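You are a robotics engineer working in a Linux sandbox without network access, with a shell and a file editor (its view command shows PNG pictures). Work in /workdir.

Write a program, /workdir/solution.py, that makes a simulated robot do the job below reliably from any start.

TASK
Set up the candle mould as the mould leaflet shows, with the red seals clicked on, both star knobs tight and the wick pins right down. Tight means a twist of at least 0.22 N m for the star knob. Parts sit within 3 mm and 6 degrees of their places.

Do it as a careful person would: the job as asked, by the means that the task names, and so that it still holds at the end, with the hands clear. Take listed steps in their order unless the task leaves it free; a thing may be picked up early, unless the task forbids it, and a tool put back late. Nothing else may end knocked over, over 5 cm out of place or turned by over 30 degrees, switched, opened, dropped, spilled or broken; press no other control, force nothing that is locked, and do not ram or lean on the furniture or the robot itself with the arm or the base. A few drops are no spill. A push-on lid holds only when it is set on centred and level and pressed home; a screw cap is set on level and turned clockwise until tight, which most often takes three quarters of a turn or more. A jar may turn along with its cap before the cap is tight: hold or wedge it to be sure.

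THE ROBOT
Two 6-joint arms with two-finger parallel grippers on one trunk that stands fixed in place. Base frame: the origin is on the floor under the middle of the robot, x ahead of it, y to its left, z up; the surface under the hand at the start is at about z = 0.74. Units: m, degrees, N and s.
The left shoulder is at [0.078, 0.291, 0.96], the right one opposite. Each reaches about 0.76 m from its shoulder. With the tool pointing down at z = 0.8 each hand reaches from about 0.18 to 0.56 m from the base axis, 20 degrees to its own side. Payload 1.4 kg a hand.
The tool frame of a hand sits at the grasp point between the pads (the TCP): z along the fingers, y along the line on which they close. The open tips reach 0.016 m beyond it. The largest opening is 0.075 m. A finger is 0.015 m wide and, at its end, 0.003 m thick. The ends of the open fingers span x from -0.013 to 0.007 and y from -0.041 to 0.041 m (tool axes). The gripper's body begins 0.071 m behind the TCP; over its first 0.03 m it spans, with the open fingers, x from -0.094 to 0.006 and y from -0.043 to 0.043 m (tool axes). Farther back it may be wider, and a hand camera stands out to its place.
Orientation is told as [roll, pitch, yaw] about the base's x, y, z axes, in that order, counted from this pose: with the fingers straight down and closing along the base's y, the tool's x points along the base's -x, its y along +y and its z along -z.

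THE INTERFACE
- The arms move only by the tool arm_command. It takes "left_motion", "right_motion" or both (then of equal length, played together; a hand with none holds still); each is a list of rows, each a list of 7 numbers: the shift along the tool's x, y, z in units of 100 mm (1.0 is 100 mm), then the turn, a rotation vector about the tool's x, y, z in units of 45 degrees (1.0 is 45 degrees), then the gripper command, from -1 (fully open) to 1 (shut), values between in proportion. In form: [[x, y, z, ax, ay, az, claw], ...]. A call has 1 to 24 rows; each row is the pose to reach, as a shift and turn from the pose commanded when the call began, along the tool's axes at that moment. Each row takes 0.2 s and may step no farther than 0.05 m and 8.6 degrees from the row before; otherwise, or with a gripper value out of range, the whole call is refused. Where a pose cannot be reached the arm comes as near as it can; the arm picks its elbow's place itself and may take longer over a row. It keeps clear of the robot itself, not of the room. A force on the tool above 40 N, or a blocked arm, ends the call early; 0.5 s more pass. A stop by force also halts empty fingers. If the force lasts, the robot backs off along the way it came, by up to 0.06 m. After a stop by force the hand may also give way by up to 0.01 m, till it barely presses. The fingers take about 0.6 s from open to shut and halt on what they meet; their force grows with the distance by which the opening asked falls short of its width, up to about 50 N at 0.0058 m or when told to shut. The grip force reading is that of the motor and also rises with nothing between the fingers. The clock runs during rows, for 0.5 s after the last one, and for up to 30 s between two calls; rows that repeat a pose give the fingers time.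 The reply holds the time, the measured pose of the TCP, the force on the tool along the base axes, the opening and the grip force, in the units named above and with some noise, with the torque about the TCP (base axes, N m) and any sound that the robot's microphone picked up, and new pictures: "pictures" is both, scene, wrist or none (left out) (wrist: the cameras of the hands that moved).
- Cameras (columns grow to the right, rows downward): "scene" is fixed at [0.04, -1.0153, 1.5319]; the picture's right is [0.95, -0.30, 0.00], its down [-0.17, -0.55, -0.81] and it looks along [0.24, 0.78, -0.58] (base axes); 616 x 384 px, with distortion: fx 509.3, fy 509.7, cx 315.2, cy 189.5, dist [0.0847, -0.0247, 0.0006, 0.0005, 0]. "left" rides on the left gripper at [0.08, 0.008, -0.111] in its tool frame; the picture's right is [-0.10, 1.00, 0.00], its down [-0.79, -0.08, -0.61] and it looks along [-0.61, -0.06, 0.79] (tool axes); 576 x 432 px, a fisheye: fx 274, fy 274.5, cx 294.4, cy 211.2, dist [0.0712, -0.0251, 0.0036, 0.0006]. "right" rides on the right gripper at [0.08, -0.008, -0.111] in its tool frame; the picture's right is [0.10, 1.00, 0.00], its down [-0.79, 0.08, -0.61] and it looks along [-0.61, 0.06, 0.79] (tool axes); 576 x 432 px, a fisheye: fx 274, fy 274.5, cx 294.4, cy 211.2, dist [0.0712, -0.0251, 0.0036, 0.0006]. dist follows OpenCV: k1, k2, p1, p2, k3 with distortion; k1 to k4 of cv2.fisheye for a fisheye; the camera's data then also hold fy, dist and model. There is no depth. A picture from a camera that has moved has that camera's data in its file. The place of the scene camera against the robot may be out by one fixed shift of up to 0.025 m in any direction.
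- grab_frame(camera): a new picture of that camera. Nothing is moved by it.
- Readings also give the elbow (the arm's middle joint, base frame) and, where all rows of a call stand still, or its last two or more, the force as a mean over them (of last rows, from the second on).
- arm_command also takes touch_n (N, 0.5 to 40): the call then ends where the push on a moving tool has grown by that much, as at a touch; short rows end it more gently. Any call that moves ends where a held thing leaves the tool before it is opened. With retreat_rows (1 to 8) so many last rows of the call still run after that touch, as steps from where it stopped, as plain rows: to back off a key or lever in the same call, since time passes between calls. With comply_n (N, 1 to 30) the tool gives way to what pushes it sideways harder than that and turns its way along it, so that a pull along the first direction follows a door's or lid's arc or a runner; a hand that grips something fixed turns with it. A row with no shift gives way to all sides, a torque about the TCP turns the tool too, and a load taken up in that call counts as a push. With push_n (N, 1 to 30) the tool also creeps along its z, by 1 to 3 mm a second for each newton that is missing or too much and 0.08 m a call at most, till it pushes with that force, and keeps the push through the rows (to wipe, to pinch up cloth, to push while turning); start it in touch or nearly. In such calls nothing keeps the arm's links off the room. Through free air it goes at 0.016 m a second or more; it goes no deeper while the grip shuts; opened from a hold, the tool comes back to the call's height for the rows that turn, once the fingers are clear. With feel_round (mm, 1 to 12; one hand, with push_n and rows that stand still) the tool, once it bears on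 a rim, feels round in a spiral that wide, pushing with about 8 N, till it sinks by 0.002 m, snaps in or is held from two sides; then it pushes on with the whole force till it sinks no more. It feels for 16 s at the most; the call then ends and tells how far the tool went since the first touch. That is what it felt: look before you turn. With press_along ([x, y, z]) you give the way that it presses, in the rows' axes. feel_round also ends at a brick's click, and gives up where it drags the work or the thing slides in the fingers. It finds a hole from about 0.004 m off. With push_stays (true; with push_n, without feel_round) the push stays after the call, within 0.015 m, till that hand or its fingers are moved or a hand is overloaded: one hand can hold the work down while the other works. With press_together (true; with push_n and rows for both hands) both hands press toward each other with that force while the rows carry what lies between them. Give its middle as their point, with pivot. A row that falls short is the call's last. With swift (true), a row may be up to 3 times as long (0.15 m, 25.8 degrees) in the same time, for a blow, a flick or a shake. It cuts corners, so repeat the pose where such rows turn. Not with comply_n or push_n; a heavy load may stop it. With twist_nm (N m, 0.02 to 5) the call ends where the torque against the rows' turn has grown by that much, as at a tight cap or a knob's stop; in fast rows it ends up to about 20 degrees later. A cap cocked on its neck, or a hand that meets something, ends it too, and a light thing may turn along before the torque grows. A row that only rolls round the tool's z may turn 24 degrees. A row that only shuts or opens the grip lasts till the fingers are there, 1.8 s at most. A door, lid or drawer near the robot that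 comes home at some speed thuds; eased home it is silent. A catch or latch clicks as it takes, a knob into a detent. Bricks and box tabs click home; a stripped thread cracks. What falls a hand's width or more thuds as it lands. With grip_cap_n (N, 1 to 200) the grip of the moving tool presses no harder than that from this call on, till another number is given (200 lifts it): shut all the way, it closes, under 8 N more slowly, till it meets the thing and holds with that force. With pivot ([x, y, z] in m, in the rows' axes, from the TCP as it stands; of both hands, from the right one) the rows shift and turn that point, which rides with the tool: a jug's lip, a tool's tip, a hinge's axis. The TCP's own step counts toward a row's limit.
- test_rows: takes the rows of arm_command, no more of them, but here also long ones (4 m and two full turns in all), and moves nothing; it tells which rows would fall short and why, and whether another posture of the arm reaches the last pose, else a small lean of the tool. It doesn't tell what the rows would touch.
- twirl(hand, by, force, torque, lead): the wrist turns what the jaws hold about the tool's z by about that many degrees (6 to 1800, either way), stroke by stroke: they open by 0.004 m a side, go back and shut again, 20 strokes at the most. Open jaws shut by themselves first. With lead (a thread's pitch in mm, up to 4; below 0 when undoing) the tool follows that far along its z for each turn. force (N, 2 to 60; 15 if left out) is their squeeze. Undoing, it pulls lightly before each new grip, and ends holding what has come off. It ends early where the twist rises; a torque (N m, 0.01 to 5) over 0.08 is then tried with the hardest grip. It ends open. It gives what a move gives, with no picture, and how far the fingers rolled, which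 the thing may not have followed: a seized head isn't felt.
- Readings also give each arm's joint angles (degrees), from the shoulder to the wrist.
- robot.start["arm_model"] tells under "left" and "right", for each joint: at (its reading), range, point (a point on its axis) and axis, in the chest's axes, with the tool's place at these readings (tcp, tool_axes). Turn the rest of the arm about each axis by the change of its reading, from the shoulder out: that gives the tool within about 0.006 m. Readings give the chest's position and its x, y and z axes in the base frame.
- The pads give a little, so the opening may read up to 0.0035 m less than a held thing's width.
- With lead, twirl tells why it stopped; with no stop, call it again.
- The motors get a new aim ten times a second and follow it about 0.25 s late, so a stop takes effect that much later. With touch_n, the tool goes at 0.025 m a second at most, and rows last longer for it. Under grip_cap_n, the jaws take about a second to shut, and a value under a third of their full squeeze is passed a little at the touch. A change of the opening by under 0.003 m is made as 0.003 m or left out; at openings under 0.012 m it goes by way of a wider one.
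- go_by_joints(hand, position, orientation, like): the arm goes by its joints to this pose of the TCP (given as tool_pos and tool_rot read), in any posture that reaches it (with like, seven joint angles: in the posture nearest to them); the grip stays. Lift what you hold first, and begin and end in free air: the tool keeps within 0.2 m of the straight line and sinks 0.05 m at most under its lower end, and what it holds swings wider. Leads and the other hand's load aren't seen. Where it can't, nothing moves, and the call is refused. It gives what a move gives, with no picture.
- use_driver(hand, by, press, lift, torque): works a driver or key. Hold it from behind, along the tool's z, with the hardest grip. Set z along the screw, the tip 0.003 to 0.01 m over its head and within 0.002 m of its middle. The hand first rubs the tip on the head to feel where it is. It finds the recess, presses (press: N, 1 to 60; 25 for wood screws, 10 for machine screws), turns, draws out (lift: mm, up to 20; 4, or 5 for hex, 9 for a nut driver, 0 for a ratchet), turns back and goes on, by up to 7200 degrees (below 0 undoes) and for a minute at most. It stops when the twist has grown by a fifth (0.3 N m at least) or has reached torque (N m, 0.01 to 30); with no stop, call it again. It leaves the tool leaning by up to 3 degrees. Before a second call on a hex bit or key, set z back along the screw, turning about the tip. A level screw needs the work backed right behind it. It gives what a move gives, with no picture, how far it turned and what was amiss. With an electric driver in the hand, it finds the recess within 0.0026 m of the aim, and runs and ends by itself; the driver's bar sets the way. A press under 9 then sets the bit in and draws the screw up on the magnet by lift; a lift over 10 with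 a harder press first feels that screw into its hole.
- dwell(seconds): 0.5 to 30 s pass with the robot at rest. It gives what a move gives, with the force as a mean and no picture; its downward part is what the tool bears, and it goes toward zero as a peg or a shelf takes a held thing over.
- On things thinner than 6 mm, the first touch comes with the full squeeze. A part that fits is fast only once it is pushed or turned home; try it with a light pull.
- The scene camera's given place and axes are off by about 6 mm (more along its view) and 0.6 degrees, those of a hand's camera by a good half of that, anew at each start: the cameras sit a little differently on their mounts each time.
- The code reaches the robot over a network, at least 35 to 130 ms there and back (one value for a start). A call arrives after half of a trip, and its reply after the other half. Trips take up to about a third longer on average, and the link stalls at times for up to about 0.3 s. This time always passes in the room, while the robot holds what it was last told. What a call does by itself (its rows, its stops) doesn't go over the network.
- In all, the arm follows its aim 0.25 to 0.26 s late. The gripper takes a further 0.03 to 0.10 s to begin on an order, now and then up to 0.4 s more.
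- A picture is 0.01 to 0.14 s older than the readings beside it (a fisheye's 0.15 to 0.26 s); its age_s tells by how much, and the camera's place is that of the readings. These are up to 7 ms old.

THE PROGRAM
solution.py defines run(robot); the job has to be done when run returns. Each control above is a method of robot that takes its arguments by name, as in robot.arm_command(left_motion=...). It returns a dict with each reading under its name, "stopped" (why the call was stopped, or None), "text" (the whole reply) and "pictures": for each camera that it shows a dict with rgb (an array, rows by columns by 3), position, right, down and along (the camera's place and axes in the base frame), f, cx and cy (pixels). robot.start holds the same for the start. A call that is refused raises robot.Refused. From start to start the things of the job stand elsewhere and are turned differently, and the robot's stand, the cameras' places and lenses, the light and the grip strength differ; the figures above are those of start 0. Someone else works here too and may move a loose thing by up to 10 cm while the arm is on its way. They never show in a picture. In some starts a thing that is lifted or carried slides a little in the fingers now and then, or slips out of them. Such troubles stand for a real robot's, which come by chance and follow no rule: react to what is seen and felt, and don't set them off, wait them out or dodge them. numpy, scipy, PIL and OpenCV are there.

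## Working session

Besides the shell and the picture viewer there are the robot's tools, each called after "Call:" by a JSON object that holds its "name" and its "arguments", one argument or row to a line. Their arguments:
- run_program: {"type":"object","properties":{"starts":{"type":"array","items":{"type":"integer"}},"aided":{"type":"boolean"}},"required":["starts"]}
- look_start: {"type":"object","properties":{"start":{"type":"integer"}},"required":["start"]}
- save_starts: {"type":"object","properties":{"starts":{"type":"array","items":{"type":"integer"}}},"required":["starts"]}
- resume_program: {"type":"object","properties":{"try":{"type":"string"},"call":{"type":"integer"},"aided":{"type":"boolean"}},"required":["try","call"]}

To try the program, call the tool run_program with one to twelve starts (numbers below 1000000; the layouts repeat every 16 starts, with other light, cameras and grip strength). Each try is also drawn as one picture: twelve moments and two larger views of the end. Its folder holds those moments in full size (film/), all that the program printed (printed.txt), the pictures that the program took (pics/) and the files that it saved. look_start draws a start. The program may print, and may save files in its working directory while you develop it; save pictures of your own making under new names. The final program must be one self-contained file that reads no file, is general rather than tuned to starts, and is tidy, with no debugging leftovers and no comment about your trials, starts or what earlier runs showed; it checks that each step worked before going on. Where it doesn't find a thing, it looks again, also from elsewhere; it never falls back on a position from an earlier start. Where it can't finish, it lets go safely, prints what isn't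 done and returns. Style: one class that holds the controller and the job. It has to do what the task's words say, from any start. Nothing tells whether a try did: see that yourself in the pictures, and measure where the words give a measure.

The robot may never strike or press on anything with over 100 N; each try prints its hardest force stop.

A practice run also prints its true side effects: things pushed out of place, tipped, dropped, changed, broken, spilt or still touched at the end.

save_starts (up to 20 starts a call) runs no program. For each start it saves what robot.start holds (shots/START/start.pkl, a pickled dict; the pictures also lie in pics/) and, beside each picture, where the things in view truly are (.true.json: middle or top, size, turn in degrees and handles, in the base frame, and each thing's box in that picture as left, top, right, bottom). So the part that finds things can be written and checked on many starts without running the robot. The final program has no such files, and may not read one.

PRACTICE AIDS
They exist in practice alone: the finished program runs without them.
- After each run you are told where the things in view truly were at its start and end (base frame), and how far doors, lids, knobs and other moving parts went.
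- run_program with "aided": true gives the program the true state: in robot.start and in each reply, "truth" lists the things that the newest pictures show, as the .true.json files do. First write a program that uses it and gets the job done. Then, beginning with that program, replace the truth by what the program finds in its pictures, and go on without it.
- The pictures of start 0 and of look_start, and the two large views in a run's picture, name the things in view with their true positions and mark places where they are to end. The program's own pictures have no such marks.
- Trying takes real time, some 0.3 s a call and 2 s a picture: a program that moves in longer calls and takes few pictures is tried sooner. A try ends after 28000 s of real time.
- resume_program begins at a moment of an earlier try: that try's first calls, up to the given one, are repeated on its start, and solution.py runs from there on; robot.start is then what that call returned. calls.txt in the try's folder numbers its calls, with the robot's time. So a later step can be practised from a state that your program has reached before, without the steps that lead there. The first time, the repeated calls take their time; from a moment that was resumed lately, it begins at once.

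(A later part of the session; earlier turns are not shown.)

```bash
cd /workdir; cat src/b_shapes.py
```

```text
# ---------------------------------------------------------------- the parts

# Each part's origin is under its middle; z is up and y runs along it.
STUDS = (30 * MM, -30 * MM)
POSTS = (93 * MM, -93 * MM)
BASE_TOP = 13 * MM
STUD_TOP = 18.7 * MM
SHOULDER = 93.6 * MM
THREAD_TOP = 109.5 * MM
PILOT_TOP = 133 * MM
PLATE_FLOOR = 5 * MM
KNOB_DOWN = 100.3 * MM


def base_edges(eye):
    cue = (BLUE + DARK) / 2
    edges = [outline(eye, rectangle(40.5 * MM, 110.3 * MM, 12.2 * MM, cue), rectangle(39.8 * MM, 109.9 * MM, 3.1 * MM, cue),
                     rectangle(39 * MM, 109.2 * MM, 12.8 * MM, LIGHT))]
    edges += [ring(y, STUD_TOP, 5.8 * MM, LIGHT) for y in STUDS]
    for y in POSTS:
        edges += [flanks(eye, y, BASE_TOP, SHOULDER, 6.3 * MM, 6.3 * MM, ANY), ring(y, SHOULDER, 6.2 * MM, LIGHT),
                  flanks(eye, y, SHOULDER, THREAD_TOP, 2.6 * MM, 2.6 * MM, ANY, 2 * MM),
                  flanks(eye, y, THREAD_TOP, PILOT_TOP - 3 * MM, 2.1 * MM, 2.1 * MM, ANY, 2 * MM)]
    return np.vstack(edges)


def seal_edges(eye):
    edges = [drum(eye, 0, 19.7 * MM, 21 * MM, 19.85 * MM, RED)]
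    if eye[2] - 9.3 * MM > 0.6 * np.hypot(*eye[:2]):
        edges.append(ring(0, 9.3 * MM, 1.7 * MM, DARK))
    if eye[2] < 0:
        edges.append(reverse(ring(0, 0, 6.8 * MM, DARK, 1.5 * MM)))
    return np.vstack(edges)


def tube_edges(eye):
    return np.vstack([ring(0, 80 * MM, 25 * MM, LIGHT), ring(0, 80 * MM, 21.8 * MM, DARK),
                      flanks(eye, 0, 10 * MM, 78 * MM, 25 * MM, 25 * MM, ANY)])


def lying_tube_edges(eye):
    top, foot = (ring(0, z, 25 * MM, 2 * RED + LIGHT) for z in (80 * MM, 0))
    edges = [reverse(top[facing(top, eye) > 0.4]), foot[facing(foot, eye) > 0.4],
             flanks(eye, 0, 0, 80 * MM, 25 * MM, 25 * MM, 2 * RED + 0.3 * LIGHT)]
    if abs(eye[2] - 40 * MM) > 40 * MM + 0.25 * np.hypot(*eye[:2]):
        bore = ring(0, 80 * MM * (eye[2] > 0), 21.8 * MM, DARK, 4 * MM)
        edges.append(bore if eye[2] > 0 else reverse(bore))
    return np.vstack(edges)


def plate_edges(eye):
    cue = (RED + YELLOW) / 2
    floor, foot = (rectangle(29 * MM, 106 * MM, z, cue) for z in (PLATE_FLOOR, 0))
    ends = np.abs(floor[:, 1]) > 59 * MM
    rim = rectangle(29 * MM, 58.4 * MM, 14 * MM, cue)
    edges = [outline(eye, np.vstack([floor[ends], rim[np.abs(rim[:, 4]) > 0.5]]), foot),
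             rectangle(29 * MM, 58.4 * MM, 14 * MM, ANY)[np.abs(rim[:, 3]) > 0.5]]
    edges += [ring(y, PLATE_FLOOR, 20 * MM, ANY) for y in STUDS]
    edges += [ring(y, PLATE_FLOOR, 3.5 * MM, ANY, 1 * MM) for y in POSTS]
    return np.vstack(edges)


def knob_edges(eye, body=DARK):
    top, foot, crease = (ring(0, z * MM, 16.75 * MM, cue, 1.5 * MM, 6, 1.28 * MM)
                         for z, cue in ((19.8, body), (7.8, body), (19.8, ANY)))
    edges = [outline(eye, top, foot, crease)]
    if eye[2] > 20 * MM + 0.2 * np.hypot(*eye[:2]):
        edges.append(ring(0, 19.8 * MM, 3.2 * MM, DARK, 1 * MM))
    return np.vstack(edges)


def fallen_knob_edges(eye):
    edges = [knob_edges(eye, 2 * GREY + 0.6 * DARK), drum(eye, 0, 8 * MM, 8 * MM, 8 * MM, (RED + YELLOW) / 2, 1.5 * MM)]
    if eye[2] < 0:
        edges.append(reverse(ring(0, 0, 3 * MM, DARK, 1 * MM)))
    return np.vstack(edges)


def bar_edges(eye):
    top, foot = rectangle(9 * MM, 106 * MM, 12 * MM, (RED + 3 * LIGHT) / 3), rectangle(9 * MM, 106 * MM, 0, RED)
    edges = [outline(eye, top, foot, rectangle(9 * MM, 106 * MM, 12 * MM, LIGHT))]
    edges += [ring(y, 12 * MM, 1.9 * MM, DARK, 0.8 * MM) for y in STUDS]
    edges += [ring(y, 12 * MM, 2.7 * MM, ANY, 0.8 * MM) for y in POSTS]
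    return np.vstack(edges)


def pin_edges(eye):
    return np.vstack([drum(eye, 112 * MM, 128.3 * MM, 6.8 * MM, 6.8 * MM, YELLOW, 1.2 * MM),
                      flanks(eye, 0, 2 * MM, 112 * MM, 1.45 * MM, 1.45 * MM, ANY)])


def stand_edges(eye):
    top, foot = (rectangle(22.5 * MM, 45 * MM, z, RED) for z in (45 * MM, 0))
    return outline(eye, top, foot, rectangle(22.5 * MM, 45 * MM, 45 * MM, LIGHT))


def face(size, colour, tolerance):
    """What a thing is searched for by: its top face's half width, half length (0 if round) and height.

    Its colour there is the brightness and the ratios of red and of blue to green, against the mat's.
    """
    return Record(size=np.array(size) * MM, colour=np.log(colour), tolerance=np.array(tolerance))


def kind(name, edges, solids, top_face, long=False, rest=0.0):
    return Record(name=name, edges=edges, solids=solids, points=surface(solids), face=top_face, long=long, rest=rest,
                  corners=np.vstack([body.corners for body in solids]), core=np.zeros(3), pitches=np.zeros(1), fallen=None)


def handling(shape, width, low, rise, ys, z, gap, proud, push):
    """How a part is gripped (its width, the height of the fingertips on it), how far it is lifted straight,
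    where it belongs on the mould, how far above that it is lined up, how far above that it may come
    to rest before it is pressed home, and with what force that is done."""
    vars(shape).update(width=width * MM, low=low * MM, rise=rise * MM, gap=gap * MM, proud=proud * MM, push=push,
                       places=[flat(0, y, z * MM) for y in ys])


def toppling(shape, core, pitches, leeway, headings, edges=None, top_face=None):
    """Where on its axis a round part is gripped when it has fallen, the pitches at which it may lie, how far
    off one of them it may be set down, from how many headings it is fitted, and how it looks."""
    shape.core, shape.pitches = core * MM * Z, np.array((0, *pitches)) * DEG
    shape.fallen = Record(leeway=leeway * DEG, headings=headings, edges=edges or shape.edges, face=top_face or shape.face)


def squashed(shape, width):
    """A soft shape as it looks between fingers that are this far apart."""
    scale = np.array([1, np.clip((width + MM) / shape.width, 0.7, 1), 1])
    return kind(shape.name, lambda eye: shape.edges(eye / scale) * np.r_[scale, scale, 1, 1, 1], shape.solids, shape.face)


def lying(shape, pitch):
    """The pose of a part that touches the table at this pitch, with its core over the origin."""
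    axes = turn(pitch * Y)
    return pose((-axes[0] @ shape.core, 0, -(shape.corners @ axes[2]).min()), axes)


def fallen_poses(shape, spot):
    return [spot @ flat(0, 0, 0, yaw) @ lying(shape, pitch) for pitch in shape.pitches[1:]
            for yaw in np.linspace(0, 2 * np.pi, shape.fallen.headings if pitch < 3 else 1, endpoint=False)]


BASE = kind("mould base", base_edges,
            [block(-39.5 * MM, 39.5 * MM, -109.5 * MM, 109.5 * MM, 3 * MM, 12.5 * MM)]
            + [column(y, 0, STUD_TOP, 5.7 * MM) for y in STUDS]
            + [column(y, 0, z, r * MM) for y in POSTS for z, r in ((SHOULDER, 6.3), (THREAD_TOP, 2.9), (PILOT_TOP, 2.2))],
            face((40, 110, 12), (0.8, 1.06, 1.43), (0.5, 0.08, 0.1)), long=True)
SEAL = kind("seal", seal_edges, [column(0, 0, 19.7 * MM, 21 * MM, 19.85 * MM)],
            face((20, 0, 19), (0.44, 3.05, 1.03), (0.6, 0.25, 0.15)))
TUBE = kind("tube", tube_edges, [column(0, 0, 80 * MM, 25 * MM)], face((20, 0, 80), (0.28, 1.07, 1.07), (0.35, 0.15, 0.2)))
PLATE = kind("pouring plate", plate_edges,
             [block(-29 * MM, 29 * MM, -106 * MM, 106 * MM, 0, PLATE_FLOOR)]
             + [block(x * MM, (x + 2.6) * MM, -58.5 * MM, 58.4 * MM, 0, 14 * MM) for x in (-29, 26.4)]
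             + [block(-29 * MM, 29 * MM, y * MM, (y + 2.6) * MM, 0, 14 * MM) for y in (-58.4, 55.8)],
             face((29, 106, 6), (0.8, 1.85, 0.76), (0.8, 0.2, 0.14)), long=True)
KNOB = kind("star knob", knob_edges, [column(0, 8 * MM, 20 * MM, 15.5 * MM), column(0, 0, 8 * MM, 7.8 * MM)],
            face((15, 0, 18), (0.45, 1.19, 1.24), (0.55, 0.1, 0.12)))
BAR = kind("wick bar", bar_edges, [block(-9 * MM, 9 * MM, -106 * MM, 106 * MM, 0, 12 * MM)],
           face((9, 106, 12), (1.25, 1.39, 0.92), (0.35, 0.1, 0.1)), long=True)
PIN = kind("wick pin", pin_edges, [column(0, 0, 112 * MM, 1.45 * MM), column(0, 112 * MM, 129 * MM, 6.8 * MM)],
           face((7, 0, 10), (0.95, 1.5, 0.47), (0.6, 0.16, 0.3)), rest=6 * MM)
STAND = kind("pin block", stand_edges, [block(-22.5 * MM, 22.5 * MM, -45 * MM, 45 * MM, 0, 45 * MM)],
             face((22.5, 45, 45), (0.75, 1.72, 0.86), (0.6, 0.12, 0.12)), long=True)

handling(SEAL, width=42, low=5, rise=20, ys=STUDS, z=13.2, gap=9.5, proud=7, push=28)
handling(TUBE, width=50, low=60, rise=20, ys=STUDS, z=13.6, gap=23.5, proud=7.5, push=9)
handling(PLATE, width=58, low=3, rise=30, ys=[0], z=94.5, gap=43, proud=4, push=7)
handling(KNOB, width=34, low=6, rise=20, ys=POSTS, z=106, gap=31, proud=4, push=3)
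handling(BAR, width=18, low=2.5, rise=25, ys=[0], z=119.7, gap=17, proud=5, push=7)
handling(PIN, width=14, low=115, rise=54, ys=STUDS, z=19.8, gap=116, proud=7, push=12)

toppling(SEAL, core=10, pitches=(93, 180), leeway=18, headings=12)
toppling(TUBE, core=40, pitches=(90,), leeway=18, headings=1, edges=lying_tube_edges,
         top_face=face((40, 13, 47), (1.55, 1.13, 1.26), (0.35, 0.12, 0.12)))
toppling(KNOB, core=14, pitches=(40, 90, 180), leeway=16, headings=12, edges=fallen_knob_edges)
toppling(PIN, core=120, pitches=(87,), leeway=40, headings=36)


# ---------------------------------------------------------------- searching the table

CELL = 2 * MM
WORK_AREA = np.array([-0.30, 0.26, -0.46, 0.46])
MATS = (((1, 1, 1), (0.9, 0.09, 0.12)), ((0.75, 0.98, 1.47), (0.9, 0.08, 0.11)))


def open_sight(view):
    """A mask of the pixels that the hand and the lens's rim leave free."""
    pixels = np.stack(np.meshgrid(np.arange(1.5, view.colour.shape[1], 4), np.arange(1.5, view.colour.shape[0], 4)), -1)
    to_tool = inverse(view.tool) @ view.camera
    far = apply(to_tool, rays(view, pixels).reshape(-1, 3))
    covered = hidden(far, to_tool[:3, 3], hand_solids(view.width), 3 * MM).reshape(pixels.shape[:2])
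    free = (in_picture(view, pixels) & ~covered).astype(np.float32)
    return cv2.resize(free, view.colour.shape[1::-1], interpolation=cv2.INTER_NEAREST)


def likeness(view, colour, tolerance):
    logs = np.log(np.maximum(view.colour, 0.02))
    features = logs[..., [1, 0, 2]] - logs[..., 1:2] * np.float32((0, 1, 1))
    return np.exp(-0.5 * (((features - colour) / tolerance) ** 2).sum(-1) ** 2 / 3).astype(np.float32)


def table_grid(area, z):
    x, y = np.meshgrid(np.arange(area[0], area[1], CELL), np.arange(area[2], area[3], CELL), indexing="ij")
    return np.stack([x, y, np.full_like(x, z)], -1)


def chart(views, grid, colour, tolerance):
    """How like the colour the grid's points look, as a mean over the views that see them from above."""
    total, weights = 0.0, 0.005
    for view in views:
        pixels = project(view, apply(inverse(view.camera), grid)).astype(np.float32)
        offset = view.camera[:3, 3] - grid
        steep = np.clip(offset[..., 2] / np.linalg.norm(offset, axis=-1) - 0.4, 0, 1)
        weight = cv2.remap(open_sight(view), pixels, None, cv2.INTER_NEAREST) * steep ** 2
        total = total + weight * cv2.remap(likeness(view, colour, tolerance), pixels, None, cv2.INTER_LINEAR)
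        weights = weights + weight
    return np.float32(total / weights)


def find_clutter(views, parts):
    """Points on all that is neither a mat nor a part.

    Toward the robot that is the floor; anything else is taken to rise as steeply as the leaflet.
    """
    grid = table_grid(WORK_AREA + (-0.1, 0.15, -0.2, 0.2), 0)
    taken = np.uint8(sum(chart(views, grid, np.log(colour), tolerance) for colour, tolerance in MATS) < 0.2)
    for part in parts:
        corners = (apply(part.pose, part.shape.points)[:, 1::-1] - grid[0, 0, 1::-1]) / CELL
        hull = cv2.convexHull(np.int32(corners))
        cv2.polylines(cv2.fillConvexPoly(taken, hull, 0), [hull], True, 0, 10)
    taken = cv2.morphologyEx(taken, cv2.MORPH_OPEN, cv2.getStructuringElement(cv2.MORPH_ELLIPSE, (25, 25)))
    taken = cv2.morphologyEx(taken, cv2.MORPH_CLOSE, np.ones((1, 47), np.uint8))
    grid[..., 2] = np.minimum(22 * MM + 1.4 * CELL * cv2.distanceTransform(taken, cv2.DIST_L2, 3), 0.28)
    grid[grid[..., 0] < -0.18, 2] = -0.1
    return grid[::4, ::4][taken[::4, ::4] > 0]


def search(views, top_face, area, count):
    """Places in the area (x from, x to, y from, y to) that look like the face, the best first."""
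    half_x, half_y, z = top_face.size
    grid = table_grid(area, z)
    like = chart(views, grid, top_face.colour, top_face.tolerance)
    size = int((np.hypot(half_x, half_y) + 10 * MM) / CELL)
    x, y = np.mgrid[-size:size + 1, -size:size + 1] * CELL
    yaws, scores = np.arange(-90, 90, 3 if half_y else 180) * DEG, []
    for yaw in yaws:
        across, along = np.abs(x * np.cos(yaw) + y * np.sin(yaw)), np.abs(y * np.cos(yaw) - x * np.sin(yaw))
        outside = np.maximum(across - half_x, along - half_y) if half_y else np.hypot(x, y) - half_x
        inner, band = outside < 0, (outside > 3 * MM) & (outside < 9 * MM)
        scores.append(cv2.filter2D(like, -1, inner / inner.sum() - band / band.sum(), borderType=cv2.BORDER_CONSTANT))
    best, places = np.max(scores, 0), []
    while len(places) < count and best.max() > 0.15:
        i, j = np.unravel_index(best.argmax(), best.shape)
        places.append(flat(*grid[i, j, :2], 0, yaws[np.argmax([s[i, j] for s in scores])]))
        best[np.linalg.norm(grid - grid[i, j], axis=-1) < max(1.8 * half_x, 0.4 * half_y, 15 * MM)] = 0
    return places


# ---------------------------------------------------------------- arm calibration

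# Unknowns of an arm: the place of the robot against the mould, joint offsets, the place of the hand.
ARM_PRIOR = np.r_[0.1, 0.1, 0.015, 1 * DEG, 1 * DEG, 10 * DEG, np.array([1, 0.5, 0.8, 2.5, 1.5, 2.5]) * DEG,
                  spread(0.8, 1.5, 0.3, 0.3)]
ARM_SCATTER = spread(0.25, 0.3, 0.06, 0.06)
JOINT_PLAY = 0.1 * DEG
JOINT_SOFTNESS = np.array([0, 0.045, 0.03, 0.37, 0.8, 0]) * DEG
ROUGH_MOULD = pose((0.435, -0.15, TABLE_Z))


def sag(hand, q):
    """How far the joints give under the arm's weight; the sums are masses times lever arms."""
    side, pitch = SIDE[hand], turn((q[1] + q[2] + q[3] - np.pi) * Y)
    gripper = turn(side * (q[4] - np.pi / 2) * X) @ turn(side * q[5] * Z) @ (-0.012, 0, -0.047)
    wrist = pitch[0] @ (gripper + (0.0135, 0, -0.104))
    elbow = wrist + turn((q[1] + q[2] - np.pi / 2) * Y)[0] @ (0.5, 0, 0.143)
    torque = 9.81 * np.array([0, elbow + 0.855 * np.sin(q[1]), elbow, wrist, -side * gripper[1] * pitch[0, 0], 0])
    return JOINT_SOFTNESS * torque + JOINT_PLAY * np.tanh(torque / 0.08)


def hand_pose(hand, errors, q):
    """Where the fingers are in the mould's frame, if the joints read q."""
    q = q + errors[6:12]
    return twist(errors[:6]) @ inverse(ROUGH_MOULD) @ forward(hand, q + sag(hand, q)) @ twist(errors[12:])


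def hand_angles(hand, errors, T):
    q = joints(hand, ROUGH_MOULD @ inverse(twist(errors[:6])) @ T @ inverse(twist(errors[12:])))
    return q - sag(hand, q) - errors[6:12]


def calibrate(hand, errors, eye, sights):
    """The arm's errors that explain best where its camera saw the base: sights of angles, pose and weights."""
    def misfit(values):
        misses = [s.weights @ untwist(s.camera @ inverse(hand_pose(hand, values, s.angles) @ eye)) for s in sights]
        return np.concatenate([miss / (1 + miss @ miss / 20) ** 0.25 for miss in misses] + [values / ARM_PRIOR])
    return least_squares(misfit, errors, x_scale=ARM_PRIOR, max_nfev=8).x


def find_fingertips(views, eye):
    """The camera's true pose on the hand, from where the open fingers' tips show in its pictures."""
    light = np.percentile([view.colour[..., 1] for view in views], 70, axis=0).astype(np.float32)
    tips, pixels = np.array([(0.006, side * 0.0392, TIP) for side in (-1, 1)]), []
    for expected in project(views[0], apply(inverse(eye), tips)):
        grid = expected + np.stack(np.meshgrid(np.arange(-30, 30, 0.25), np.arange(-22, 30, 0.25)), -1)
        patch = sample(light, grid)
        labels = cv2.connectedComponents(np.uint8(patch < np.percentile(patch, (3, 70)).mean()))[1]
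        finger = labels == np.bincount(labels[-1], minlength=2)[1:].argmax() + 1
        top = finger.any(1).argmax()
        pixels.append((grid[top:top + 10][finger[top:top + 10]][:, 0].mean(), grid[top, 0, 1]))

    def misfit(error):
        seen = project(views[0], apply(inverse(eye @ twist(error)), tips))
        return np.r_[(seen - pixels).ravel() / 0.3, error / spread(2.5, 2.5, 0.35, 0.35)]
    return eye @ twist(least_squares(misfit, np.zeros(6), x_scale=MM).x)


# ---------------------------------------------------------------- the tip of a held pin

def find_pin_tip(view, T):
    """The pixel of the tip of the pin at about T, where the thin line of its shaft ends; None if unclear."""
    near, far = project(view, apply(inverse(view.camera) @ T, [(0, 0, 30 * MM), (0, 0, 0)]))
    along = (far - near) / np.linalg.norm(far - near)
    steps = np.arange(-40, 40, 0.25)
    line = far + steps[:, None] * along + np.array([-3, 0, 3])[:, None, None] * (-along[1], along[0])
    left, middle, right = np.sqrt(np.maximum(sample(view.colour, line), 0))
    ridge = np.minimum(*(np.linalg.norm(middle - side, axis=1) for side in (left, right)))
    ends = np.arange(36, len(steps) - 12)
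    jump, *beside = (np.linalg.norm(colour[ends + 6] - colour[ends - 6], axis=1) for colour in (middle, left, right))
    before = np.min([ridge[ends - back] for back in range(6, 37, 3)], axis=0)
    scores = np.minimum(before, jump - np.minimum(*beside)) - ridge[ends + 7]
    end = ends[(scores * np.exp(-0.5 * (steps[ends] / 20) ** 2)).argmax()]
    if scores[end - ends[0]] < 0.06:
        return None
    change = np.diff(middle[end - 10:end + 11], axis=0) @ (middle[end + 6] - middle[end - 6])
    weights = np.maximum(change - change.max() / 3, 0)
    return far + (weights @ (steps[end - 10:end + 10] + 0.125) / weights.sum() - 1.4) * along


def pin_toward(view, T, pixel):
    """The pin's pose T, swung about its head till its tip shows at the pixel."""
    length = 120 * MM
    head, eye, ray = apply(T, length * Z), view.camera[:3, 3], view.camera[:3, :3] @ rays(view, pixel)
    nearest = eye + ray * (ray @ (head - eye))
    tip = nearest + ray * np.sqrt(max(0, length ** 2 - (head - nearest) @ (head - nearest)))
    return turned(T, np.cross(T[:3, 2], (head - tip) / length), head)
```

```bash
cd /workdir; sed -n 1,460p src/c_job.py
```

```text
# ---------------------------------------------------------------- the controller and the job

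SAFE_HEIGHT = 0.155
OVERSHOOT = 10 * MM
CLEAR = 2.5 * MM
SQUEEZE, PINCH = 60, 12
RETRIES = 5
PATIENCE = 30
STROKE = 23
# The twist read at a knob includes the wrist's friction, so both lie well above the 0.22 N m asked for.
TWIST_AIM, TWIST_ENOUGH = 0.42, 0.32
DABS = [np.zeros(3)] + [turn(a * DEG * Z) @ (0.7 * DEG * X) for a in (0, 180, 60, 240, 120, 300)]
SLIDES = list(product(np.arange(0, 19, 6) * MM, np.arange(-20, 21, 10) * DEG))
TILTS = range(0, 41, 5)
USUAL_TILT = 15 * DEG
PAD = np.array([-3 * MM, 0, 10 * MM])
# Places to look at, from the base (ahead, toward the arm's own side), and the hand's turn for each.
SURVEY = ((0, 0, 0), (0, -0.03, -70), (0.08, 0.08, -30), (0.02, 0.2, -65), (0.1, 0.27, 0), (-0.04, 0.34, -30),
          (-0.14, 0.22, 10), (-0.14, 0.02, 0), (0, 0.03, 70))
AROUND = [np.array([x, y, 0]) for x in (-0.13, 0, 0.12) for y in (-0.3, -0.18, -0.06, 0.06, 0.18, 0.3)]
SPOTS = sorted(product(np.arange(-3, 4) * 0.05, np.arange(-7, 8) * 0.05), key=np.linalg.norm)
ORDER = (SEAL, TUBE, PLATE, KNOB, BAR, PIN)
MOVABLE = [shape.name for shape in ORDER if shape is not PIN]


def grasp(shape, tilt):
    """The tool's pose on a part: the pads on its axis, across its width, the tips at the shape's `low`."""
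    axes = pointing(90 * DEG if shape.long else 0, tilt)
    height = shape.low + (TIP - PAD[2]) * np.cos(tilt) + (0.0055 - PAD[0]) * np.sin(tilt)
    return pose(height * Z - axes @ PAD, axes)


def core(part):
    return apply(part.pose, part.shape.core)


def toppled(part):
    return slant(part.pose) > 20 * DEG


def on_table(part):
    return apply(part.pose, part.shape.corners)[:, 2].min() < part.shape.rest + 8 * MM


def settled(part):
    """The part's pose at the pitch at which it rests, unless it leans; on the table if it is near it."""
    shape, T = part.shape, part.pose
    change, across = min(shape.pitches - slant(T), key=abs), np.cross(Z, T[:3, 2]) + 1e-9 * X
    if abs(change) < 12 * DEG or not toppled(part):
        T = turned(T, change * across / np.linalg.norm(across), core(part))
    height = apply(T, shape.corners)[:, 2].min() - (0 if toppled(part) else shape.rest)
    return shifted(T, -height * Z) if on_table(part) else T


def displacement(part, start):
    """The shift and level turn that have taken the part from the pose `start` to where it is."""
    now, column = settled(part), 1 if part.shape.long else 2
    a, b = (complex(*T[:2, column]) for T in (start, now))
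    yaw = np.angle(b / a) if abs(a) > 0.3 else 0
    return flat(*apply(now, part.shape.core), yaw) @ pose(-apply(start, part.shape.core))


def gripping(spot, roll, shape, held):
    """The tool's pose at a part that stands at the spot; a hand that is rolled stays higher."""
    return shifted(spot @ pose(axes=turn(roll * Y)), opening(shape) / 2 * abs(roll) * Z) @ inverse(held)


def astride(point, pad, axes, width):
    """The tool's pose with its point `pad` at the point, or just above it; None if the table is in the way."""
    T, corners = pose(point - axes @ pad, axes), hand_corners(width)
    lift = max(0, (0.8 * MM + 0.07 * np.abs(corners[:, 0]) - apply(T, corners)[:, 2]).max())
    return shifted(T, lift * Z) if lift < 4.5 * MM else None


def upright_tilt(held):
    """The tilt of the hand at which the part that it holds is upright."""
    return np.arctan2(-held[0, 2], -held[2, 2])


def reach_down(part, T):
    """How far the fingertips of a hand at T lie below the part's top."""
    return apply(part.pose, part.shape.corners)[:, 2].max() - apply(T, finger_solids(0)[0].corners)[:, 2].min()


def opening(shape, narrow=False):
    return min(shape.width + (8 if narrow else 18) * MM, OPEN)


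def best_fit(fits):
    return max(fits, key=lambda found: found.score * (found.seen > 20))


def distance(a, b):
    """The level distance between two points."""
    return np.linalg.norm((a - b)[..., :2], axis=-1)


class CandleMould:
    """Drives the two arms and builds the mould. A step that goes wrong raises RuntimeError."""

    def __init__(self, robot):
        self.robot, self.now = robot, robot.start
        self.parts = [Record(shape=BASE, pose=np.eye(4), loose=False)]
        self.clutter, self.tight, self.empty_spots = np.zeros((0, 3)), [], []
        self.oriented, self.doubt, self.clicked = False, None, False
        self.arms = {}
        for hand in SIDE:
            mount = inverse(self.reading(hand)) @ make_view(self.now["pictures"][hand], hand, OPEN).read
            self.arms[hand] = Record(aim=self.reading(hand), width=OPEN, mount=mount, eye=mount, errors=np.zeros(18),
                                     sights=[], local=np.eye(4), parked=False,
                                     load=None, gripped=None, held=None, tip=None)

    # ------------------------------------------------------------ where the hands are

    def reading(self, hand):
        turn_read = Rotation.from_euler("xyz", self.now[hand + "_tool_rot"], degrees=True)
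        return pose(self.now[hand + "_tool_pos"], turn_read.as_matrix() @ DOWN)

    def tool(self, hand, read=None):
        arm = self.arms[hand]
        return arm.local @ hand_pose(hand, arm.errors, joints(hand, self.reading(hand) if read is None else read))

    def angles(self, hand, T):
        arm = self.arms[hand]
        return hand_angles(hand, arm.errors, inverse(arm.local) @ T)

    def ease(self, hand, T):
        return slack(hand, self.angles(hand, T))

    def shoulder(self, hand):
        return apply(twist(self.arms[hand].errors[:6]) @ inverse(ROUGH_MOULD), arm_root(hand))

    # ------------------------------------------------------------ moving

    def command(self, hand, aims, **options):
        """One call with a row for each of the poses, which are as the robot reads them."""
        arm = self.arms[hand]
        claw = float(np.clip(1 - 2 * arm.width / OPEN, -1, 1))
        steps = [untwist(inverse(arm.aim) @ T) for T in aims]
        rows = [[*(step[:3] / 0.1).tolist(), *(step[3:] / (45 * DEG)).tolist(), claw] for step in steps]
        try:
            self.now = self.robot.arm_command(**{hand + "_motion": rows}, **options)
        except self.robot.Refused as refusal:
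            raise RuntimeError(f"a move was refused: {refusal}") from refusal
        arm.aim, arm.parked, self.clicked = aims[-1], False, self.clicked or bool(self.now.get("heard"))
        if self.now["stopped"] or "push_n" in options or self.lag(hand) > 12 * MM:
            arm.aim = self.reading(hand)
        return not self.now["stopped"]

    def lag(self, hand):
        return np.linalg.norm((self.reading(hand) - self.arms[hand].aim)[:3, 3])

    def move(self, hand, path, step=35 * MM, **options):
        """Follow the poses; False if the robot stopped on the way."""
        aims = [self.arms[hand].aim]
        for T in path:
            start, end = aims[-1], forward(hand, self.angles(hand, T))
            change = untwist(inverse(start) @ end)
            count = int(max(np.linalg.norm(change[:3]) / step, np.linalg.norm(change[3:]) / (8 * DEG))) + 1
            aims += [blend(start, end, (i + 1) / count) for i in range(count)]
        return all(self.command(hand, aims[i:i + 24], **options) for i in range(1, len(aims), 24))

    def go(self, hand, *path, **options):
        if not self.move(hand, path, **options):
            raise RuntimeError(f"the {hand} arm was stopped: {self.now['stopped']}")

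    def catch_up(self, hand):
        """In free air, take most of the joints' lag as lasting, so that the next move makes up for it."""
        arm = self.arms[hand]
        arm.aim = blend(arm.aim, self.reading(hand), 0.6 if self.lag(hand) < 4 * MM else 1)

    def grip(self, hand, width, **options):
        arm = self.arms[hand]
        arm.width = width
        self.command(hand, [arm.aim] * 2, **options)
        return self.now[hand + "_gripper_width"]

    def press(self, hand, force, rows, **options):
        """Press straight down with the force."""
        along = (self.tool(hand)[:3, :3].T @ -Z).tolist()
        self.command(hand, [self.arms[hand].aim] * rows, push_n=force, press_along=along, **options)

    # ------------------------------------------------------------ planning

    def obstacles(self, without=None):
        carried = [arm.load for arm in self.arms.values()] + [without]
        return np.vstack([self.clutter] + [apply(part.pose, part.shape.points) for part in self.parts
                                           if not any(part is other for other in carried)])

    def bulk(self, width, shape=None, held=None):
        """The solids of a hand and of what it holds, each with its pose on the tool."""
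        return [(hand_solids(width) + CAMERA_BODY, np.eye(4))] + ([(shape.solids, held)] if shape else [])

    def lowest(self, T, bulk):
        return min(apply(T @ place, body.corners)[:, 2].min() for solids, place in bulk for body in solids)

    def room(self, T, bulk, points):
        """The distance from the hand to the points that stand higher than its lowest corner."""
        points = points[(points[:, 2] > self.lowest(T, bulk) - MM) & (np.abs(points - T[:3, 3]).max(1) < 0.22)]
        return min(clearance(apply(inverse(T @ place), points), solids) for solids, place in bulk)

    def leaned(self, hand, T, bulk=None, about=None):
        """T leaned outward as far as the arm needs to reach it, and lifted clear if a bulk is given."""
        about = T[:3, 3] if about is None else about
        axis = np.cross(about - self.shoulder(hand), Z)
        for lean in np.arange(0, 61, 3) * DEG:
            P = turned(T, lean * axis / np.linalg.norm(axis), about)
            if bulk:
                P = shifted(P, max(0, SAFE_HEIGHT - self.lowest(P, bulk)) * Z)
            if self.ease(hand, P) > min(lean, 3 * DEG):
                return P
        return None

    def ascent(self, hand, T, bulk):
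        """The way straight up from T to the height at which the hand travels."""
        climb = SAFE_HEIGHT - self.lowest(T, bulk)
        path = [self.leaned(hand, shifted(T, up * Z)) for up in np.arange(0.03, climb - 0.01, 0.03)]
        return path + [self.leaned(hand, T, bulk)]

    def travel(self, hand, goal):
        """Go up, across and down to the goal, clear of all that is known."""
        arm = self.arms[hand]
        arm.local = np.eye(4)
        self.catch_up(hand)
        bulk = self.bulk(self.now[hand + "_gripper_width"], arm.load and arm.load.shape, arm.held)
        up, down = ([T for T in self.ascent(hand, end, bulk) if T is not None] or [end] for end in (self.tool(hand), goal))
        start, end = self.angles(hand, up[-1]), self.angles(hand, down[-1])
        count = int(np.abs(end - start).max() / (7 * DEG)) + 1
        across, points = [], self.obstacles()
        for share in np.arange(1, count) / count:
            T = hand_pose(hand, arm.errors, start + share * (end - start))
            choices = (self.leaned(hand, shifted(T, lift * Z), bulk) for lift in np.arange(0, 0.13, 0.02))
            across.append(next((P for P in choices if P is not None and self.room(P, bulk, points) > 15 * MM), T))
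        self.go(hand, *up, *across, *down[::-1], goal)

    def make_way(self, hand):
        """Park the other hand at its own side."""
        other = next(name for name in SIDE if name != hand)
        if not self.arms[other].parked:
            self.park(other)

    def park(self, hand):
        outward = SIDE[hand] * 50 * DEG
        rest = pose(arm_root(hand) + turn(outward * Z) @ (0.22, 0, 0.06), pointing(outward, 15 * DEG))
        self.travel(hand, hand_pose(hand, self.arms[hand].errors, joints(hand, rest)))
        self.arms[hand].parked = True

    def strain(self, hand, poses, width):
        """How awkward the tool poses are for the arm; inf if one is out of reach."""
        angles = [self.angles(hand, T) for T in poses]
        ease = min(slack(hand, q, width) for q in angles) / DEG
        return max(0, 15 - ease) ** 2 / 10 + 4 * max(0, 6 - ease) + 2 * abs(angles[0][5]) if ease > 0 else np.inf

    def elbow_room(self, hand, T, shape, points, narrow):
        """The least room that the hand has at T and on its way up, open or shut."""
        bulk = self.bulk(opening(shape, narrow)) + [(finger_solids(round(shape.width / MM) - 4), np.eye(4))]
        path, points = [T, *self.ascent(hand, T, bulk)], points[np.abs(points - T[:3, 3])[:, :2].max(1) < 0.25]
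        return -np.inf if any(P is None for P in path) else min(self.room(P, bulk, points) for P in path)

    def crowding(self, hand, T, shape, points):
        """How tight it is for the hand at T; inf if it would touch something, even when barely open."""
        room, needed = self.elbow_room(hand, T, shape, points, False), -1.5 * MM if self.arms[hand].load else CLEAR
        cost = max(0, 16 - room / MM) ** 2 / 5 + 15 * (clearance(apply(inverse(T), points), LINE_OF_SIGHT) < 0)
        if room > needed:
            return cost
        return cost + 40 if room > -6 * MM and self.elbow_room(hand, T, shape, points, True) > needed else np.inf

    def span(self, hand, T, part):
        """How far to open the fingers round the part, with the tool at T."""
        return opening(part.shape, self.elbow_room(hand, T, part.shape, self.obstacles(without=part), False) < CLEAR)

    def cheapest(self, part, options, lift):
        """The option that costs least, once the strain and the crowding at its tool poses are added."""
        points, best = self.obstacles(without=part), Record(cost=np.inf)
        for option in options:
            poses = [shifted(T, up * Z) for T in option.tools for up in (0, lift)]
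            option.cost += self.strain(option.hand, poses, opening(part.shape))
        for option in sorted(options, key=lambda option: option.cost):
            if option.cost < best.cost:
                option.cost += sum(self.crowding(option.hand, T, part.shape, points) for T in option.tools)
                best = option if option.cost < best.cost else best
        return best

    def best_turn(self, hand, part, place, held, seating):
        """Of the part's like turns at the place, the one that suits the hand best.

        To reach a long part on the table, the hand may also be rolled about the part's length.
        """
        shape = part.shape
        spots = [place @ flat(0, 0, 0, yaw * DEG) for yaw in range(0, 360, 180 if shape.long else 15)]
        rolls = [a * DEG for a in range(-12, 13, 4) if abs(a) * shape.width < 0.25] if shape.long and not seating else [0]
        options = [Record(cost=3 * abs(roll) / DEG, hand=hand, part=part, pose=spot, roll=roll,
                          tools=[gripping(spot, roll, shape, held)]) for spot, roll in product(spots, rolls)]
        return self.cheapest(part, options, shape.gap + OVERSHOOT if seating else shape.rise)

    def ways(self, part, place, seating=False):
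        """For each hand and tilt of the grasp, the best turn of the part at the place."""
        return {(hand, tilt): self.best_turn(hand, part, place, inverse(grasp(part.shape, tilt * DEG)), seating)
                for hand in SIDE for tilt in TILTS}

    def link(self, part, start, goal, end):
        """The best hand and grasp that serve both where the part is and at the goal."""
        cost, key = min((start[key].cost + end[key].cost + key[1], key) for key in start)
        return Record(cost=cost, part=part, pick=start[key], goal=goal)

    def plan(self, shape, goals):
        """Which loose part goes next to which goal, and how, so that the rest suit each other too."""
        parts = [part for part in self.known(shape) if part.loose and not toppled(part)]
        starts = [self.ways(part, settled(part)) for part in parts]
        ends = [self.ways(parts[0], goal, seating=True) for goal in goals]
        choices = [[self.link(part, start, goals[i], ends[i]) for part, start, i in zip(parts, starts, order)]
                   for order in permutations(range(len(goals)))]
        best = min(choices, key=lambda plans: sum(min(plan.cost, 1000) for plan in plans))
        return min(best, key=lambda plan: plan.cost)

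    def free_places(self, part, yaws):
        """Where the part can be set down on the table, standing or lying; the nearest to the mould first."""
        shape, points = part.shape, self.obstacles(without=part)[:, :2]
        extent = np.max([np.abs(apply(lying(shape, pitch), shape.corners)[:, :2]).max(0) for pitch in shape.pitches], axis=0)
        places = [flat(*spot, 0, yaw * DEG) for spot, yaw in product(SPOTS, yaws)]
        return [T for T in places if (np.abs((points - T[:2, 3]) @ T[:2, :2]) > extent + 20 * MM).any(1).all()]

    def detour(self, part, goal):
        """A plan to a free place from which the part can be brought to the goal, if there is one."""
        start, end = self.ways(part, settled(part)), self.ways(part, goal, seating=True)
        if min(way.cost for way in start.values()) == np.inf:
            return None
        for place in self.free_places(part, range(0, 180, 45 if part.shape.long else 180))[:40]:
            between = self.ways(part, place, seating=True)
            plan = self.link(part, start, place, between)
            if plan.cost + self.link(part, between, goal, end).cost < np.inf:
                return plan
        return None

    def pick_fallen(self, part):
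        """The best grasp across a fallen part; the nearer it is to the usual one, the less is left to turn."""
        shape, start, options = part.shape, settled(part), []
        level = turn(np.arctan2(start[1, 2], start[0, 2]) * Z) @ turn(slant(start) * Y)
        ends, alongs = ((0, np.pi), (0, -22 * MM, 22 * MM)) if shape is TUBE else ([0], [0])
        for end, along, back in product(ends, alongs, (0, 3.5 * MM)):
            T = turned(start, end * level[:, 1], apply(start, shape.core))
            for spin, tilt in product(range(0, 360, 15), range(-160, 161, 4)):
                axes = level @ turn(end * Y) @ pointing(spin * DEG, tilt * DEG)
                tool = astride(apply(T, shape.core + along * Z), PAD + back * Z, axes, opening(shape))
                cost = 2 * abs(tilt - USUAL_TILT / 2 / DEG) + 50 * abs(axes[2, 1]) + (abs(along) + 5 * back) / MM
                options += [Record(cost=cost, hand=hand, part=part, pose=T, roll=0, tools=[tool])
                            for hand in SIDE if tool is not None]
        return self.cheapest(part, options, shape.rise)

    def landing(self, hand, pitches):
        """Where to set the held part down, at the lowest of the pitches that the hand's tilt allows.

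        The hand also needs room there for the next grasp.
        """
        part, held = self.arms[hand].load, self.arms[hand].held
        shape, options, places = part.shape, [], self.free_places(part, range(0, 360, 30))
        costs = [30 * np.linalg.norm(T[:2, 3]) + 25 * (distance(T[:3, 3], core(part)) < 0.15) for T in places]
        upright = upright_tilt(held)
        for pitch, way, share in product(pitches, (1, -1), (0, 0.5, 1, -0.5, -1)):
            off = share * shape.fallen.leeway if shape.fallen and (pitch or shape is not PIN) else 0
            tilts = [upright - way * (pitch + off), -way * 31 * DEG if pitch else USUAL_TILT]
            point, pad = apply(lying(shape, pitch), shape.core), apply(held, shape.core)
            tools = [astride(point, pad, pointing(90 * DEG if shape.long else 0, tilt), 0) for tilt in tilts]
            if all(T is not None for T in tools) and (off or not share) and (pitch or way > 0):
                options += [Record(cost=(3 * pitch + 2 * abs(off)) / DEG + cost, hand=hand, pitch=pitch,
                                   tools=[place @ T for T in tools]) for place, cost in zip(places, costs)]
        return self.cheapest(part, options, 20 * MM)

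    # ------------------------------------------------------------ looking

    def look(self, hand):
        """A picture from the hand's camera, once the hand is at rest."""
        arm = self.arms[hand]
        for _ in range(4):
            before = self.reading(hand)
            self.command(hand, [arm.aim], pictures="wrist")
            if np.linalg.norm((self.reading(hand) - before)[:3, 3]) < 0.7 * MM:
                break
        view = make_view(self.now["pictures"][hand], hand, self.now[hand + "_gripper_width"])
        view.angles = joints(hand, self.reading(hand))
        return self.place_view(view)

    def place_view(self, view):
        arm = self.arms[view.hand]
        view.tool = arm.local @ hand_pose(view.hand, arm.errors, view.angles)
        view.camera = view.tool @ arm.eye
        view.held = [(arm.load.shape.solids, view.tool @ arm.held, 1.5 * MM)] if arm.load else []
        return view

    def blockers(self, without):
        carried = [arm.load for arm in self.arms.values()] + [without]
        return [(part.shape.solids, part.pose, 0.7 * MM) for part in self.parts
                if not any(part is other for other in carried)]

    def learn(self, view, found):
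        """Take a sight of the base into the arm's calibration."""
        arm = self.arms[view.hand]
        play = JOINT_PLAY * np.r_[np.cross(self.shoulder(view.hand), Z), Z]
        weights = np.linalg.cholesky(np.linalg.inv(found.covariance + np.diag(ARM_SCATTER ** 2) + np.outer(play, play))).T
        arm.sights.append(Record(angles=view.angles, camera=inverse(found.pose) @ view.camera, weights=weights))
        arm.errors = calibrate(view.hand, arm.errors, arm.eye, arm.sights)

    def take_bearing(self, view):
        """Correct the hand's pose, for the work at this spot, by the uppermost long part of the mould."""
        arm = self.arms[view.hand]
        arm.local = np.eye(4)
        guide = max((part for part in self.parts if part.shape.long and not part.loose), key=lambda part: part.pose[2, 3])
        narrow, wide = (fit([self.place_view(view)], guide.shape, guide.pose, sigma, None, reaches, self.blockers(guide))
                        for sigma, reaches in ((spread(1.5, 1, 0.25, 0.3), NEAR), (spread(3, 1.5, 0.3, 1), FAR)))
        found = wide if wide.score > narrow.score + 0.03 else narrow
        if found.score < 0.35 and found.seen > 120:
            self.oriented = False
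            raise RuntimeError("the mould is not where it was")
        if found.score > 0.5 and found.seen > 60:
            camera = guide.pose @ inverse(found.pose) @ view.camera
            if guide.shape is BASE:
                self.learn(view, found)
            arm.local = camera @ inverse(self.place_view(view).camera)
        self.place_view(view)

    def viewpoint(self, hand, target, swing, height=0.21):
        """A tool pose that shows the target; the hand is turned by swing from the arm's own direction."""
        toward = target - self.shoulder(hand)
        yaw = np.arctan2(toward[1], toward[0]) + swing
        T = pose(target + turn(yaw * Z) @ (-0.02, 0, height), pointing(yaw))
        return self.leaned(hand, T, self.bulk(OPEN), about=target)

    def tour(self, hand):
        """Pictures of the arm's side of the table; those that show the base also calibrate the arm."""
        arm, views = self.arms[hand], []
        arm.sights = []
        self.make_way(hand)
        self.grip(hand, OPEN)
        for x, y, swing in SURVEY:
            T = self.viewpoint(hand, np.array([x, SIDE[hand] * y, 0]), SIDE[hand] * swing * DEG)
            if T is None:
                continue
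            self.travel(hand, T)
            views.append(self.look(hand))
            places = search(views[-1:], BASE.face, (-0.2, 0.2, -0.3, 0.3), 1) if len(arm.sights) < 3 else []
            found = best_fit(self.measure(views[-1:], BASE, guess, spread(12, 12, 3, 3), self.parts[0], FAR)
                             for guess in places + [np.eye(4)])
            if found.score > 0.6 and found.seen > 150:
                self.learn(views[-1], found)
        if len(arm.sights) < 4:
            raise RuntimeError(f"the {hand} hand does not see the mould base")
        arm.eye = find_fingertips(views, arm.mount)
        arm.errors = calibrate(hand, arm.errors, arm.eye, arm.sights)
        return [self.place_view(view) for view in views]

    def measure(self, views, shape, guess, sigma, part=None, reaches=NEAR):
        """Fit a shape to the views that are nearest to the guess."""
        about = pose(apply(guess, shape.core))
        views = sorted(views, key=lambda view: np.linalg.norm((view.camera - about)[:3, 3]))[:6]
        spins = (-20, 0, 20) if shape is KNOB and abs(guess[2, 2]) > 0.9 else (0,)
        return best_fit(fit(views, shape, guess @ flat(0, 0, 0, spin * DEG), sigma, about, reaches, self.blockers(part))
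                        for spin in spins)
```

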